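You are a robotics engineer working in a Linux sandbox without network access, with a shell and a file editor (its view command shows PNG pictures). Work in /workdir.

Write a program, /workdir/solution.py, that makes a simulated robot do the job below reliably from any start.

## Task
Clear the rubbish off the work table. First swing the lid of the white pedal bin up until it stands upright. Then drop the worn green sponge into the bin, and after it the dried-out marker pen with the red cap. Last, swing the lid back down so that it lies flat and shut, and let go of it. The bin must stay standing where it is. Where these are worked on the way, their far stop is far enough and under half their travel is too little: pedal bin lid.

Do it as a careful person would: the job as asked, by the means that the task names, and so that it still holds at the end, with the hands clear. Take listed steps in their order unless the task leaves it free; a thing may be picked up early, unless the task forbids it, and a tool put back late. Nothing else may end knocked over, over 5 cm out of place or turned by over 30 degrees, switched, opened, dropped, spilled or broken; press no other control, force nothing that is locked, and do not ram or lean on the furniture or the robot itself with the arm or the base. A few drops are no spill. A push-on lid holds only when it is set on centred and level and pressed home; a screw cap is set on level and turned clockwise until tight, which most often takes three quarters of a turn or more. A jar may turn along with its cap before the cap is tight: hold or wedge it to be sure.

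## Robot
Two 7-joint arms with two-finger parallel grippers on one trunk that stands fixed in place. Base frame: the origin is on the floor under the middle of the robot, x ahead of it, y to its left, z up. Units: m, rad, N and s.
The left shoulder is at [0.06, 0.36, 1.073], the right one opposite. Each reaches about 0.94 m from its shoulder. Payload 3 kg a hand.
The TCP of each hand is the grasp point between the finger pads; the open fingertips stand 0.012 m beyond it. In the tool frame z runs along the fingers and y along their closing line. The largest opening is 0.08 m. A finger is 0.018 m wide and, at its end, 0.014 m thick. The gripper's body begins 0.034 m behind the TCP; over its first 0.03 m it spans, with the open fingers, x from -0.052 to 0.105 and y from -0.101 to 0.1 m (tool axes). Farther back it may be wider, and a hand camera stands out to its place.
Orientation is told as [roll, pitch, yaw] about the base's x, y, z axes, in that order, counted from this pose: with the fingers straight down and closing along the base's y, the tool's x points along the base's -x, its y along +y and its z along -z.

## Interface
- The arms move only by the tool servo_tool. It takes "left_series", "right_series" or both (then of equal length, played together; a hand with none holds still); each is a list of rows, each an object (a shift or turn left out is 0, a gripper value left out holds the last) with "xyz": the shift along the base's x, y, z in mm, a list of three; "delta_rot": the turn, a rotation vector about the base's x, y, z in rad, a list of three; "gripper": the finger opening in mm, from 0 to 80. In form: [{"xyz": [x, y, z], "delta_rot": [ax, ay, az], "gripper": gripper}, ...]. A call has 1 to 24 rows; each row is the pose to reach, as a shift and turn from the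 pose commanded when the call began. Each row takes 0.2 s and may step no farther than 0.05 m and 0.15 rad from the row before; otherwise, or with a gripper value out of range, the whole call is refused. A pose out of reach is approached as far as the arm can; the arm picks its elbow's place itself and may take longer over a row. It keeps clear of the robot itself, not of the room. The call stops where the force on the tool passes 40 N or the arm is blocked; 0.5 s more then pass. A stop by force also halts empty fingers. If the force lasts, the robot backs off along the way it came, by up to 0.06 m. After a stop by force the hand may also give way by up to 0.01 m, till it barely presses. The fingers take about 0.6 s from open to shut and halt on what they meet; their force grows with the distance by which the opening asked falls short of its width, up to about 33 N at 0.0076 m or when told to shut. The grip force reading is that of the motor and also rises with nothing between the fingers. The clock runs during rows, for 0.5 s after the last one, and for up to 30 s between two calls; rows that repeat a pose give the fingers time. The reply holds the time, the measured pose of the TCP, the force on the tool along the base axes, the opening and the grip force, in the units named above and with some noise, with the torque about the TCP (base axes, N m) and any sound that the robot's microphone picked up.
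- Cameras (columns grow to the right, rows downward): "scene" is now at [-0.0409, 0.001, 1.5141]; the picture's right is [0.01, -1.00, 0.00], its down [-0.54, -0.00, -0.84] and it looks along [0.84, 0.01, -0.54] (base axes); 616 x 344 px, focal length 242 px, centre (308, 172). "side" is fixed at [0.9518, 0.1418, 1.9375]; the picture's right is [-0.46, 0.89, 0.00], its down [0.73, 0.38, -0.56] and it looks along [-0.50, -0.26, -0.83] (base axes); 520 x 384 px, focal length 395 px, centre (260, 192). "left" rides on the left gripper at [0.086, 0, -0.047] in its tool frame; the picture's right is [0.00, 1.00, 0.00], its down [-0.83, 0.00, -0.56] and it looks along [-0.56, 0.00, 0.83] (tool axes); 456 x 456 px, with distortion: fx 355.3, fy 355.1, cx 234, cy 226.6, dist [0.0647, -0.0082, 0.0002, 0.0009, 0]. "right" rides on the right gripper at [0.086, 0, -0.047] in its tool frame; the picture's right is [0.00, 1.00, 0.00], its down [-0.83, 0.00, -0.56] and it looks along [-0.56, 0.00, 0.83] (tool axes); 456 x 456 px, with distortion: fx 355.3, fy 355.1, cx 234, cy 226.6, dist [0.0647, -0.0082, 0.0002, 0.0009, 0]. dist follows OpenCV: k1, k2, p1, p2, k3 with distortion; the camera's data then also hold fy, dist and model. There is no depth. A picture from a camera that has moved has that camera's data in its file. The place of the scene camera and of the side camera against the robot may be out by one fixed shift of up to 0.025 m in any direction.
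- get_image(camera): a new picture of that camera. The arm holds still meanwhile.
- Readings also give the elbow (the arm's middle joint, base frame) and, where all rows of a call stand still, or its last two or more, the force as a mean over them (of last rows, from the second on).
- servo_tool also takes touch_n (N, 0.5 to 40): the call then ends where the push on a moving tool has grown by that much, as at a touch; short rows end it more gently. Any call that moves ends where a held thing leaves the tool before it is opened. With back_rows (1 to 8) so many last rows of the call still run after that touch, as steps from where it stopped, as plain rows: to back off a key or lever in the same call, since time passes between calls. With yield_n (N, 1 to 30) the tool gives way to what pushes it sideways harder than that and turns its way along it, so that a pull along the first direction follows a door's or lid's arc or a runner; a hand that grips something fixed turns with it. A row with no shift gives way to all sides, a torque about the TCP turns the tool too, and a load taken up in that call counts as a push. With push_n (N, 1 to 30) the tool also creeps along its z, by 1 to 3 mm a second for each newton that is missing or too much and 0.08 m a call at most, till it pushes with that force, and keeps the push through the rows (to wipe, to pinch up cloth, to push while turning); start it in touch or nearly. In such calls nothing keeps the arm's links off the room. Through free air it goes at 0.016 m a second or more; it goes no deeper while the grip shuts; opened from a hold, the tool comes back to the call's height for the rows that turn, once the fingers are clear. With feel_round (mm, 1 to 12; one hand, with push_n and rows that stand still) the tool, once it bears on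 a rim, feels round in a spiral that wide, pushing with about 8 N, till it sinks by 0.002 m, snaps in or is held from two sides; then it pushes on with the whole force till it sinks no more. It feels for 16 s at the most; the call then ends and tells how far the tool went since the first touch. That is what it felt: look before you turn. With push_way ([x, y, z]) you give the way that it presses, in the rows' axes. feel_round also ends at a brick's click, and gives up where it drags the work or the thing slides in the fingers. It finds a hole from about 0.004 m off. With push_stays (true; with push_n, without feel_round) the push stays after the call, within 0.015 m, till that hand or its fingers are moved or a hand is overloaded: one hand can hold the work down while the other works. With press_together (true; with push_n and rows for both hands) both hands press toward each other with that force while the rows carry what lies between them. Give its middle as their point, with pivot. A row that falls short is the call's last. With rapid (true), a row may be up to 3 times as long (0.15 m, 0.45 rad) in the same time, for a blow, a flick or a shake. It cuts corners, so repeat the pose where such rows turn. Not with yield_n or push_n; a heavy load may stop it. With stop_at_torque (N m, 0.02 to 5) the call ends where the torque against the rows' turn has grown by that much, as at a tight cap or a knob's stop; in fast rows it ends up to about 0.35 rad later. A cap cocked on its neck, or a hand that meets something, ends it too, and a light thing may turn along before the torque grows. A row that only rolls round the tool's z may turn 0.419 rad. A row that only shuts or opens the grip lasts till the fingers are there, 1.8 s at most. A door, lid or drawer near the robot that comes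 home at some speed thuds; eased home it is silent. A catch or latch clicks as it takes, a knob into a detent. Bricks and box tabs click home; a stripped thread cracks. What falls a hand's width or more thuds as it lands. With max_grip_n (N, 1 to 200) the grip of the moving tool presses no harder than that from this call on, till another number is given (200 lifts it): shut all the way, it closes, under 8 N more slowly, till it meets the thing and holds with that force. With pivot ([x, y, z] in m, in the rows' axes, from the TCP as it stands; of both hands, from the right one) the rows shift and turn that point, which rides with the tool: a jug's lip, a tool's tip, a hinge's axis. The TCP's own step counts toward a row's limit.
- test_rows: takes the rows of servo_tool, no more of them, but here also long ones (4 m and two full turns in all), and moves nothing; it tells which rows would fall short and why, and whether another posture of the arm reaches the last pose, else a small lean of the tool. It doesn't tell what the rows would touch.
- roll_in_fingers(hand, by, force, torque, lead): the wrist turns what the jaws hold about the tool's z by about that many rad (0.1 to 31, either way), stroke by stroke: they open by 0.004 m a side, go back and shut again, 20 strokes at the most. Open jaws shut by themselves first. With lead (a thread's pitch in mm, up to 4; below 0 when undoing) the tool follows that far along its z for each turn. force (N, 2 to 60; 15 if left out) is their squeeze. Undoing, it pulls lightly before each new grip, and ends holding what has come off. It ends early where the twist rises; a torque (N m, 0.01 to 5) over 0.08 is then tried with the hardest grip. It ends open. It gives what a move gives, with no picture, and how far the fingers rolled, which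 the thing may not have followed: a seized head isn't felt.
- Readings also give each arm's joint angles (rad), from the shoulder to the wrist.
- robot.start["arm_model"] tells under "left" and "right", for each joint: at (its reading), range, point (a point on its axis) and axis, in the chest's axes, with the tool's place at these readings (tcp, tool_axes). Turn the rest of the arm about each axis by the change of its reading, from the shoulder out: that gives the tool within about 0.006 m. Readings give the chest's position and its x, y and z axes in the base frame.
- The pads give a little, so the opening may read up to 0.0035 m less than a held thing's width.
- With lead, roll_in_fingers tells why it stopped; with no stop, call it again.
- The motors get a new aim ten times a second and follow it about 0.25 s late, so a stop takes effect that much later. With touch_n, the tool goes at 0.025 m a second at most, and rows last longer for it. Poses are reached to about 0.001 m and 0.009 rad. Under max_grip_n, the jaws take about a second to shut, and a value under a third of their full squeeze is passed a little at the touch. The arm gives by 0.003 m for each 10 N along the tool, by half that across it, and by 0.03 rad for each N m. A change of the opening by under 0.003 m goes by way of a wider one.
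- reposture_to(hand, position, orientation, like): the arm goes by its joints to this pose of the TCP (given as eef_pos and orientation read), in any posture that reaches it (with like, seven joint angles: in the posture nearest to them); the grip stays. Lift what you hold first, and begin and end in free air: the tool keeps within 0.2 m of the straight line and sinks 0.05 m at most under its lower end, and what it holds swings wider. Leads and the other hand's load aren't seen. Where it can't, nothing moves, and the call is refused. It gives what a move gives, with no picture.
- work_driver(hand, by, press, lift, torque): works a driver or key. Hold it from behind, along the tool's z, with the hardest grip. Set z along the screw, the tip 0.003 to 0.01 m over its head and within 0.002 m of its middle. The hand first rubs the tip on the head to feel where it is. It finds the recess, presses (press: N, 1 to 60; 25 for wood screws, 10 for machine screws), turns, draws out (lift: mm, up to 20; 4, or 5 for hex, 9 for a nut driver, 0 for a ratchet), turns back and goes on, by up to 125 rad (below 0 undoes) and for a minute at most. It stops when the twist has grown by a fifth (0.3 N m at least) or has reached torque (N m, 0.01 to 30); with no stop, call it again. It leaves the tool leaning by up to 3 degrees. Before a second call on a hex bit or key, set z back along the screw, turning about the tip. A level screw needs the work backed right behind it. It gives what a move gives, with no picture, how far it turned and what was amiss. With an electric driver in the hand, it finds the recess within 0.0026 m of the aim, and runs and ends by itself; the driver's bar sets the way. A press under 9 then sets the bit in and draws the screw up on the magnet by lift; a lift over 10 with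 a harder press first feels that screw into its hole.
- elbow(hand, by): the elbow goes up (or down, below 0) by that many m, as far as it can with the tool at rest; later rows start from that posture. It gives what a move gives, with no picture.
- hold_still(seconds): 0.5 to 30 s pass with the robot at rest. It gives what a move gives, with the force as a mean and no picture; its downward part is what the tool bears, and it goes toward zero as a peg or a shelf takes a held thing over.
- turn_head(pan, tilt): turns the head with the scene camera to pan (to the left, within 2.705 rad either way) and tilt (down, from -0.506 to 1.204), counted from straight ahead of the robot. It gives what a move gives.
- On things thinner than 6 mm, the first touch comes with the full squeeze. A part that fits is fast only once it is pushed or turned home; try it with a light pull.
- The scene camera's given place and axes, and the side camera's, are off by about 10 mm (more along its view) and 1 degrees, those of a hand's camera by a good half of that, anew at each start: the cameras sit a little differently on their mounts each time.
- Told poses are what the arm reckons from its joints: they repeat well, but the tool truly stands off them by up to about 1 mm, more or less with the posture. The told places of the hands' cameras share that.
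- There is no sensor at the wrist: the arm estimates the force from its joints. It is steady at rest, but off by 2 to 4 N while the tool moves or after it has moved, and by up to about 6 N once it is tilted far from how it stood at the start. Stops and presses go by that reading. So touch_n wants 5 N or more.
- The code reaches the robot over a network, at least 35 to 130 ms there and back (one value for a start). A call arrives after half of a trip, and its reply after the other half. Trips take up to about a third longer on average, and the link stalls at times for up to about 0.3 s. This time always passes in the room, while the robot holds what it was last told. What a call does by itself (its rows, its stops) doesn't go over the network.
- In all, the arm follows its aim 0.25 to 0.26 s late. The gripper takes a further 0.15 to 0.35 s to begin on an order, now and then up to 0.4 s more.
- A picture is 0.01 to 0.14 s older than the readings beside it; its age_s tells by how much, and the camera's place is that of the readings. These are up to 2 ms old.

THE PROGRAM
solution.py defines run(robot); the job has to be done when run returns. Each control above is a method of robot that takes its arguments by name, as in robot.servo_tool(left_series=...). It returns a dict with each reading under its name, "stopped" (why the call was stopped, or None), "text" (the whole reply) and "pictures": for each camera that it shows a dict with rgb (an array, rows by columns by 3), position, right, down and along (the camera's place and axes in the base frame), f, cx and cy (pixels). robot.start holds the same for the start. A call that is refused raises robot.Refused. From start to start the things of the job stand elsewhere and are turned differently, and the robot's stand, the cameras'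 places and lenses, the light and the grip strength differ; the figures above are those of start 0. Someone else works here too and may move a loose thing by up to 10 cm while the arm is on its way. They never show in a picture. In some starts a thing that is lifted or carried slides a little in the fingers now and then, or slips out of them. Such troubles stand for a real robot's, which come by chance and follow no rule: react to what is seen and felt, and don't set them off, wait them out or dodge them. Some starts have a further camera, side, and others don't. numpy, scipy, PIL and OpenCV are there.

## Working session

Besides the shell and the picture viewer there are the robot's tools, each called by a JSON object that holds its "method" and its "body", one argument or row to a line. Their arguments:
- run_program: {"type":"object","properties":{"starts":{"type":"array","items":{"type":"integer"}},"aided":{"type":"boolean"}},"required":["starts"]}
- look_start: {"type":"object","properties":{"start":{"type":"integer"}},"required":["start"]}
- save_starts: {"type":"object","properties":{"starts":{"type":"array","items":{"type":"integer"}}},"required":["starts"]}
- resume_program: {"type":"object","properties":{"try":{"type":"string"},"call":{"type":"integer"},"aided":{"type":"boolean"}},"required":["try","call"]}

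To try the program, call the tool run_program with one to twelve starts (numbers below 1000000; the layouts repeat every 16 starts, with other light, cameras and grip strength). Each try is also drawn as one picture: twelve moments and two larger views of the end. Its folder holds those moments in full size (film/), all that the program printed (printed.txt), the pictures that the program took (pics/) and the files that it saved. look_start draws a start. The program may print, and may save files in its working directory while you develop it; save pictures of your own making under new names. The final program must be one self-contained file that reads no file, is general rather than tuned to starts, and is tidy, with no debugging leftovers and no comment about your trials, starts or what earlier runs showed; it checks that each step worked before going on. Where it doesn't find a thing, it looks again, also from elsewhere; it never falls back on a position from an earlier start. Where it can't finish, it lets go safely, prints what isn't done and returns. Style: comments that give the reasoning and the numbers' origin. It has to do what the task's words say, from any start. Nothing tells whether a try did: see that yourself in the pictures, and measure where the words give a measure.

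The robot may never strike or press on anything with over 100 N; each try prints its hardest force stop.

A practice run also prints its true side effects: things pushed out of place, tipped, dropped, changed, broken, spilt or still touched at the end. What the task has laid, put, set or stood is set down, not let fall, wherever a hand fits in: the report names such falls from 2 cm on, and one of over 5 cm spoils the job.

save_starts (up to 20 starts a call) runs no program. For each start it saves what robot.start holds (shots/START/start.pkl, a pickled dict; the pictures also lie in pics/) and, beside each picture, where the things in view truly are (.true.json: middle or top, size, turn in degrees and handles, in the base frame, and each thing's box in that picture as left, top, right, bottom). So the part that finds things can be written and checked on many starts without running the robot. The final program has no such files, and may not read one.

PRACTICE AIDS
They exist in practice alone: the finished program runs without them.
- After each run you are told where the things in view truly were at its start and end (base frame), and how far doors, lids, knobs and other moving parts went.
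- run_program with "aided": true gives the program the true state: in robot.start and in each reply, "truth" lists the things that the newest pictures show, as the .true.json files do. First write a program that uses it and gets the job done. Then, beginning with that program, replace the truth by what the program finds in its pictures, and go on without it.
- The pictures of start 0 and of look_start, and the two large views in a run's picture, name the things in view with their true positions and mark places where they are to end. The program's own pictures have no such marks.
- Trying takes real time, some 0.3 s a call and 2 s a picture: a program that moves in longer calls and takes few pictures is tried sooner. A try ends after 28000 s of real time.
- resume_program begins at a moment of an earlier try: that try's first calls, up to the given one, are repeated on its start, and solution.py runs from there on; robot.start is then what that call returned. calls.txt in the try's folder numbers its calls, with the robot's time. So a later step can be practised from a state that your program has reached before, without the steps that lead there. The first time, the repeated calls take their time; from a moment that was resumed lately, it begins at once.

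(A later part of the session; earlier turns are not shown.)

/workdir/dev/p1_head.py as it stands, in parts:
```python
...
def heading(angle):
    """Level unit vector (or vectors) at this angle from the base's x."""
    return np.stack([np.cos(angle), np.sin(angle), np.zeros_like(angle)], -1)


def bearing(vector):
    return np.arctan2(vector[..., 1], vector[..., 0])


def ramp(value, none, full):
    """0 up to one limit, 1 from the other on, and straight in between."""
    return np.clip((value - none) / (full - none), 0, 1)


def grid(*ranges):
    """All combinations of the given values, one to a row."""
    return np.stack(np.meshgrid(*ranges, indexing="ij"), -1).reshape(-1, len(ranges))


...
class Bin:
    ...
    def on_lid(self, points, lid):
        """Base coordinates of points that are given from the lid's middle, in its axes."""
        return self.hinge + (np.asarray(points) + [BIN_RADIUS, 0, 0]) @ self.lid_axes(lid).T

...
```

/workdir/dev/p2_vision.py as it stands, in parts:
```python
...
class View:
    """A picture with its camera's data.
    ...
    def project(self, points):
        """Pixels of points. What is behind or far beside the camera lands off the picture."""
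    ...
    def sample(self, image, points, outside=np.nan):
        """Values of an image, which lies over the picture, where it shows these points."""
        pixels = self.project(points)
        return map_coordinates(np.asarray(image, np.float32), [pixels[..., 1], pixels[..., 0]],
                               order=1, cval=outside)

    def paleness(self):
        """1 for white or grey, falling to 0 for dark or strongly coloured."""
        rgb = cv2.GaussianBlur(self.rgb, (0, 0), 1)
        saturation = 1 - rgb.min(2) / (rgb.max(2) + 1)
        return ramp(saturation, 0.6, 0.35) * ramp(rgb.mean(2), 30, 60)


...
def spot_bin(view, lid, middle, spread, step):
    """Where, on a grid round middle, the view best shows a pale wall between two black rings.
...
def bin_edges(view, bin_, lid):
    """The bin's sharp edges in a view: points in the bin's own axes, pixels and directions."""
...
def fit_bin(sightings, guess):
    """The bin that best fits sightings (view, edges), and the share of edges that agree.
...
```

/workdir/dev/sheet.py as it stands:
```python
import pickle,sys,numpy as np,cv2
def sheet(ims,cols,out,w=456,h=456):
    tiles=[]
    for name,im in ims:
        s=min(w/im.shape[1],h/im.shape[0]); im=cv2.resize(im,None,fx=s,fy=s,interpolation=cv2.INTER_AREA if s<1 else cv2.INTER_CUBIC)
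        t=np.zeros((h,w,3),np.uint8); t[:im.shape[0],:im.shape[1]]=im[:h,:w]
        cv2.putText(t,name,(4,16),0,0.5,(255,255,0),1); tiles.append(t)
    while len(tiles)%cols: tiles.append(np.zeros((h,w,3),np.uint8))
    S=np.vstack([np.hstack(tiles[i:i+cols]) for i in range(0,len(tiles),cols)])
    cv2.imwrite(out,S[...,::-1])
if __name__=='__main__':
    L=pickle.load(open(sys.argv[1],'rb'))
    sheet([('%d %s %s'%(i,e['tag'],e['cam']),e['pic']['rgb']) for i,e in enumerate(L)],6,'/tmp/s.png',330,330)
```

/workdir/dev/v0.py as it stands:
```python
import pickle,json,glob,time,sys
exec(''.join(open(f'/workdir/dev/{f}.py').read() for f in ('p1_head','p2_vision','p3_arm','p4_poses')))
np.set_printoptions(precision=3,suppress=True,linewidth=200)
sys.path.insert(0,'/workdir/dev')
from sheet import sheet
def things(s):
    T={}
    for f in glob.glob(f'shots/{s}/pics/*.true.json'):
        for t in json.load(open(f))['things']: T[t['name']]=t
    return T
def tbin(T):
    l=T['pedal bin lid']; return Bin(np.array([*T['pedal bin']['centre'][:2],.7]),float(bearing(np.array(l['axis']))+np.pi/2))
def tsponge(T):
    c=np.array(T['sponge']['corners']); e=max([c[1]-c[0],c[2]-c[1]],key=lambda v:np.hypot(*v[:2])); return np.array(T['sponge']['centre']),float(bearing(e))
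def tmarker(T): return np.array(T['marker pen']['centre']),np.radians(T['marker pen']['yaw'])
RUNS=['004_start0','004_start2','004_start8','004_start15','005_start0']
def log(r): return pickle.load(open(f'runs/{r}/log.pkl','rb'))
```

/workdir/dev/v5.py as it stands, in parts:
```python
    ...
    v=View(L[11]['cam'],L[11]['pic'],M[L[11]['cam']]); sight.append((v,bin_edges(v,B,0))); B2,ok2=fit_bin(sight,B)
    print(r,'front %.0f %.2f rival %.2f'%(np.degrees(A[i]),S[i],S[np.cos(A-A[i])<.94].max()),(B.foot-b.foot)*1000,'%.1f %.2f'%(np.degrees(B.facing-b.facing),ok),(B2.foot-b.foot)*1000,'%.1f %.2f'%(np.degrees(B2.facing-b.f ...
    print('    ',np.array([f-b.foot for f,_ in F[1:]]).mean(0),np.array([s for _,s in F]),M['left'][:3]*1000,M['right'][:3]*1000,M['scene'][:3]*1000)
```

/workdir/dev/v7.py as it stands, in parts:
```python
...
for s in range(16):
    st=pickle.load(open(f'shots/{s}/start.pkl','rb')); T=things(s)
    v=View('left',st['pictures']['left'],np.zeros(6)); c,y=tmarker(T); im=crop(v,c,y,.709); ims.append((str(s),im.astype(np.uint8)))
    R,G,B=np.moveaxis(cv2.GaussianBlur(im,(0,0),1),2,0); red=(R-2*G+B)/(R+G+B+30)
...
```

View /tmp/s.png

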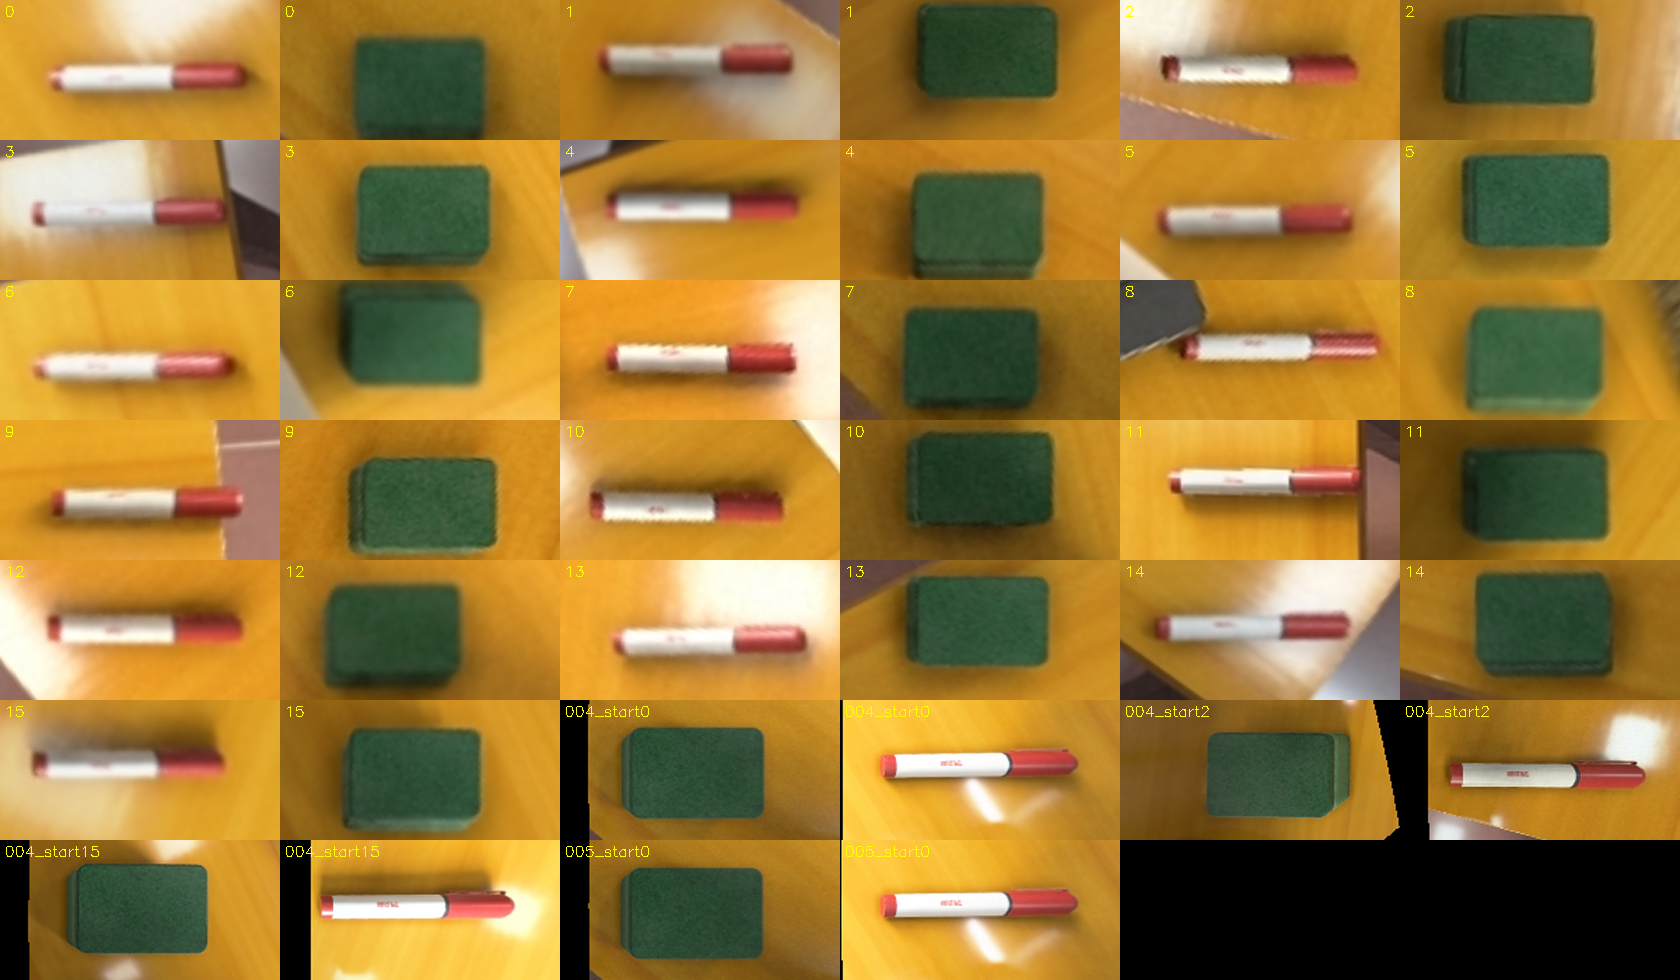

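```bash
cd /workdir; cat > dev/p2b_items.py <<'E'


def lid_angle(views, bin_):
    """The angle at which the views best show a bright lid with a dark tab, and that contrast."""
    disc = np.vstack([radius * heading(np.arange(0, 360, 30) * DEGREE) + height * UP
                      for radius, height in ((0.05, 0.015), (0.095, 0.010))])
    beside_tab = grid((0.104, 0.112), np.linspace(-0.025, 0.025, 5), [0.010])
    tab = grid((0.131, 0.139), np.linspace(-0.025, 0.025, 5), [0.002])
    angles = np.arange(0, UPRIGHT + DEGREE / 2, DEGREE)
    scores = np.zeros(len(angles))
    for view in views:
        for i, angle in enumerate(angles):
            on_disc, on_rim, on_tab = (view.sample(view.grey, bin_.on_lid(points, angle))
                                       for points in (disc, beside_tab, tab))
            scores[i] += np.nan_to_num(1 - on_tab.mean() / (min(on_rim.mean(), np.percentile(on_disc, 15)) + 1))
    return angles[scores.argmax()], scores.max() / len(views)


# ---------------------------------------------------------------------------- seeing the rubbish

CELL = 0.002    # of the map of the table
MAP_X, MAP_Y = np.arange(0.25, 0.95, CELL), np.arange(-0.95, 0.95, CELL)   # all that is in reach


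def greenness(view):
    """About 0.3 on the sponge, and 0 or less on grey, wood and teal."""
    red, green, blue = np.moveaxis(cv2.GaussianBlur(view.rgb, (0, 0), 1.2), 2, 0)
    return (green - np.maximum(red, blue)) / (green + 10)


def redness(view):
    """0.5 or more on the pen's cap, up to 0.35 on red-brown tiles, under 0 on yellow wood."""
    red, green, blue = np.moveaxis(cv2.GaussianBlur(view.rgb, (0, 0), 0.8), 2, 0)
    return (red - green - np.abs(green - blue)) / (red + 10)


def patches(view, mask, heights):
    """The places that a mask covers at all these heights, as (middle, length, width, yaw).

    Asking for a block's underside as well as its top leaves out the sides that the view shows.
    """
    covered = np.all([view.sample(mask, grid(MAP_X, MAP_Y, [height]), 0) > 0.5
                      for height in heights], axis=0).reshape(len(MAP_X), -1)
    covered = cv2.morphologyEx(covered.astype(np.uint8), cv2.MORPH_CLOSE, np.ones((3, 3)))
    for outline in cv2.findContours(covered, cv2.RETR_EXTERNAL, cv2.CHAIN_APPROX_SIMPLE)[0]:
        column, row = cv2.boxPoints(cv2.minAreaRect(outline)).T
        corners = np.column_stack([MAP_X[0] + CELL * row, MAP_Y[0] + CELL * column,
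                                   np.full(4, np.mean(heights))])
        short, long = sorted(corners[1:3] - corners[:2], key=np.linalg.norm)
        yield (corners.mean(0), np.linalg.norm(long) + CELL, np.linalg.norm(short) + CELL,
               bearing(long))


def find_sponge(view, table):
    """Middle and yaw of the green patch that is nearest to the sponge's size, or None."""
    found = [(abs(length - 0.09) + abs(width - 0.06), middle, yaw) for middle, length, width, yaw
             in patches(view, greenness(view) > 0.14, (table + 0.002, table + 0.028))
             # Wide limits, since it may be partly hidden or have landed on its side.
             if 0.05 < length < 0.12 and 0.02 < width < 0.085]
    return min(found, key=lambda option: option[0])[1:] if found else None


def find_marker(view, table):
    """Middle and yaw of a red cap that is followed by a white barrel and a red plug, or None."""
    red, pale = redness(view), view.paleness()
    best, found = 1.2, None
    for cap, length, width, yaw in patches(view, red > 0.4, [table + 0.009]):
        if not (0.025 < length < 0.065 and 0.006 < width < 0.035):
            continue
        # The cap alone gives the direction only roughly, and not which end the barrel is at.
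        yaws = yaw + grid((0, 180), np.arange(-24, 25)).sum(1) * DEGREE
        ahead, aside = heading(yaws)[:, None], heading(yaws + np.pi / 2)[:, None]

        def at(image, distances):
            spots = grid(distances, (-0.004, 0, 0.004))
            return view.sample(image, cap + spots[:, :1] * ahead + spots[:, 1:] * aside, 0)

        # From the cap's middle, the barrel runs from 25 to 102 mm and the plug on to 111 mm.
        barrel = at(pale, np.linspace(0.035, 0.092, 10)).mean(1)
        plug = at(ramp(red, -0.1, 0.4), (0.101, 0.106, 0.111)).reshape(-1, 3, 3).mean(2).max(1)
        scores = gaussian_filter1d(barrel + np.minimum(plug, barrel), 2)
        if scores.max() > best:
            best, yaw = scores.max(), yaws[scores.argmax()]
            found = cap + 0.0435 * heading(yaw), yaw
    return found
E
sed -i "s/('p1_head','p2_vision','p3_arm','p4_poses')/('p1_head','p2_vision','p2b_items','p3_arm','p4_poses')/" dev/v0.py
cat > dev/v8.py <<'E'
from v0 import *
def rep(v,T):
    o=''
    for f,t,n in ((find_sponge,tsponge,'S'),(find_marker,tmarker,'M')):
        r=f(v,.7); c,y=t(T); px=v.project(c); inside=(px>10).all() and (px<np.array(v.grey.shape[::-1])-10).all()
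        if r is None: o+=' %s %-22s'%(n,'MISS' if inside else '-')
        else: o+=' %s %4.0f %4.0f %4.0f%s     '%(n,*(1000*(r[0]-c)[:2]),(np.degrees(r[1]-y)+90)%180-90,' !!' if np.hypot(*(r[0]-c)[:2])>.04 else '   ')
    return o
if __name__=='__main__':
  t=time.time()
  for s in range(16):
    st=pickle.load(open(f'shots/{s}/start.pkl','rb')); T=things(s)
    print('%2d'%s,*[c[0]+':'+rep(View(c,st['pictures'][c],np.zeros(6)),T) for c in ('left','right','scene')])
  print((time.time()-t)/48)
  for r in RUNS[1:]:
    M={c:np.zeros(6) for c in ('scene',*HANDS)}; L=log(r); b=tbin(L[4]['truth'])
    V=[View(e['cam'],e['pic'],M[e['cam']]) for e in L[4:12]]
    F=[spot_bin(v,0,b.foot,(.05,.05,.05),.005)[0] for v in V[:-1]]+[b.foot]
    B,ok=fit_bin([(v,bin_edges(v,Bin(f,b.facing),0)) for v,f in zip(V,F)],b)
    for e in L[4:]:
        v=View(e['cam'],e['pic'],M[e['cam']])
        if e['tag'] in('home','hover'): print(r,e['tag'],e['cam'],rep(v,e['truth']))
        if e['tag'][:3] in('lid',): a,c=lid_angle([v],B); print(r,e['tag'],e['cam'],'%.0f %.2f'%(np.degrees(a),c),e['truth']['pedal bin lid']['now'])
E
python3 dev/v8.py
```

```text
 0 l: S   16   25  -71         M   -3   -7   -1         r: S   -6    4    0         M  -12    2    2         s: S  -16    9   -2         M MISS                  
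 1 l: S   10    2    0         M    7    4    1         r: S   -7  -13    0         M -                      s: S  -31   -6   -2         M  -25  -22   -1        
 2 l: S    1   -5   -5         M    1   -2    0         r: S   -7   -8    1         M  -14  -17    1         s: S    6   11    1         M MISS                  
 3 l: S   28   28  -51         M    8   -1    0         r: S    4   -0    0         M -                      s: S  -10   11   -1         M  -86    7  -27 !!     
 4 l: S MISS                   M   -3   -3   -1         r: S   -3   -1   -1         M   -4   -2    1         s: S  -36   14    3         M  -22    8   -2        
 5 l: S   -0  -14   -0         M   -2   -7   -1         r: S   -2   -7    0         M MISS                   s: S   -1  -19    0         M    2  -15    0        
 6 l: S   10  -12    3         M    3  -12    1         r: S   -4   -0   -1         M MISS                   s: S  -36   20   -1 !!      M MISS                  
 7 l: S    3   -2    0         M   -5   -1    1         r: S   -5   -4   -1         M MISS                   s: S    7   -5   -1         M    6  -15    1        
 8 l: S -                      M   19    4   -2         r: S   -1   -1    2         M MISS                   s: S  -24  -26   -0         M MISS                  
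 9 l: S -                      M   -9    5    0         r: S   12    4   -0         M -                      s: S  -47   18   -2 !!      M  -39   83    2 !!     
10 l: S    2   12    1         M    4   14   -0         r: S    7   -7   -1         M MISS                   s: S  -18    7    0         M  -20    2    1        
11 l: S   -5    7   -0         M   -6    6    0         r: S    5    2   -0         M   10    4   -1         s: S  -18   12   -1         M  -97  -15   18 !!     
12 l: S   15    6  -57         M    2   -4   -0         r: S  -12  -12   -0         M  -11  -16   -1         s: S   -1   13   -0         M MISS                  
13 l: S -                      M   -8   -8    0         r: S   -5   -6   -1         M MISS                   s: S    4    5    0         M MISS                  
14 l: S -                      M   -0   -4   -1         r: S   10   -3   -0         M   10    2    0         s: S  -14   27   -1         M MISS                  
15 l: S  -10    8   -1         M   -9   -3   -1         r: S   -3    0    1         M -                      s: S    6   -6   -1         M   10   -7   -1        
0.12059978644053142
004_start2 lid0 scene 0 0.60 -0.0
004_start2 lid1 scene 92 0.74 94.0
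004_start2 home right  S   -2   -1    1         M -                     
004_start2 hover right  S   -1    0    0         M -                     
004_start2 home left  S MISS                   M   -0   -1   -0        
004_start2 hover left  S -                      M    6   -1    1        
004_start2 lid0 scene 89 0.75 94.0
004_start8 lid0 scene 1 0.57 -0.0
004_start15 lid0 scene 1 0.65 -0.0
004_start15 lid1 scene 94 0.38 94.0
004_start15 home right  S    0    0    1         M -                     
004_start15 hover right  S    2    0    1         M -                     
004_start15 home left  S -                      M    1    0   -1        
004_start15 hover left  S -                      M    6   -1    0        
004_start15 lid0 scene 1 0.67 -0.0
005_start0 lid0 scene 0 0.62 -0.0
005_start0 lid1 scene 88 0.74 94.0
005_start0 home right  S   -0    1    0         M -                     
005_start0 hover right  S    1    1    0         M -                     
005_start0 home left  S -                      M   -1    3    0        
005_start0 hover left  S -                      M   -4   -3   -1        
005_start0 lid0 scene 83 0.75 91.6
```

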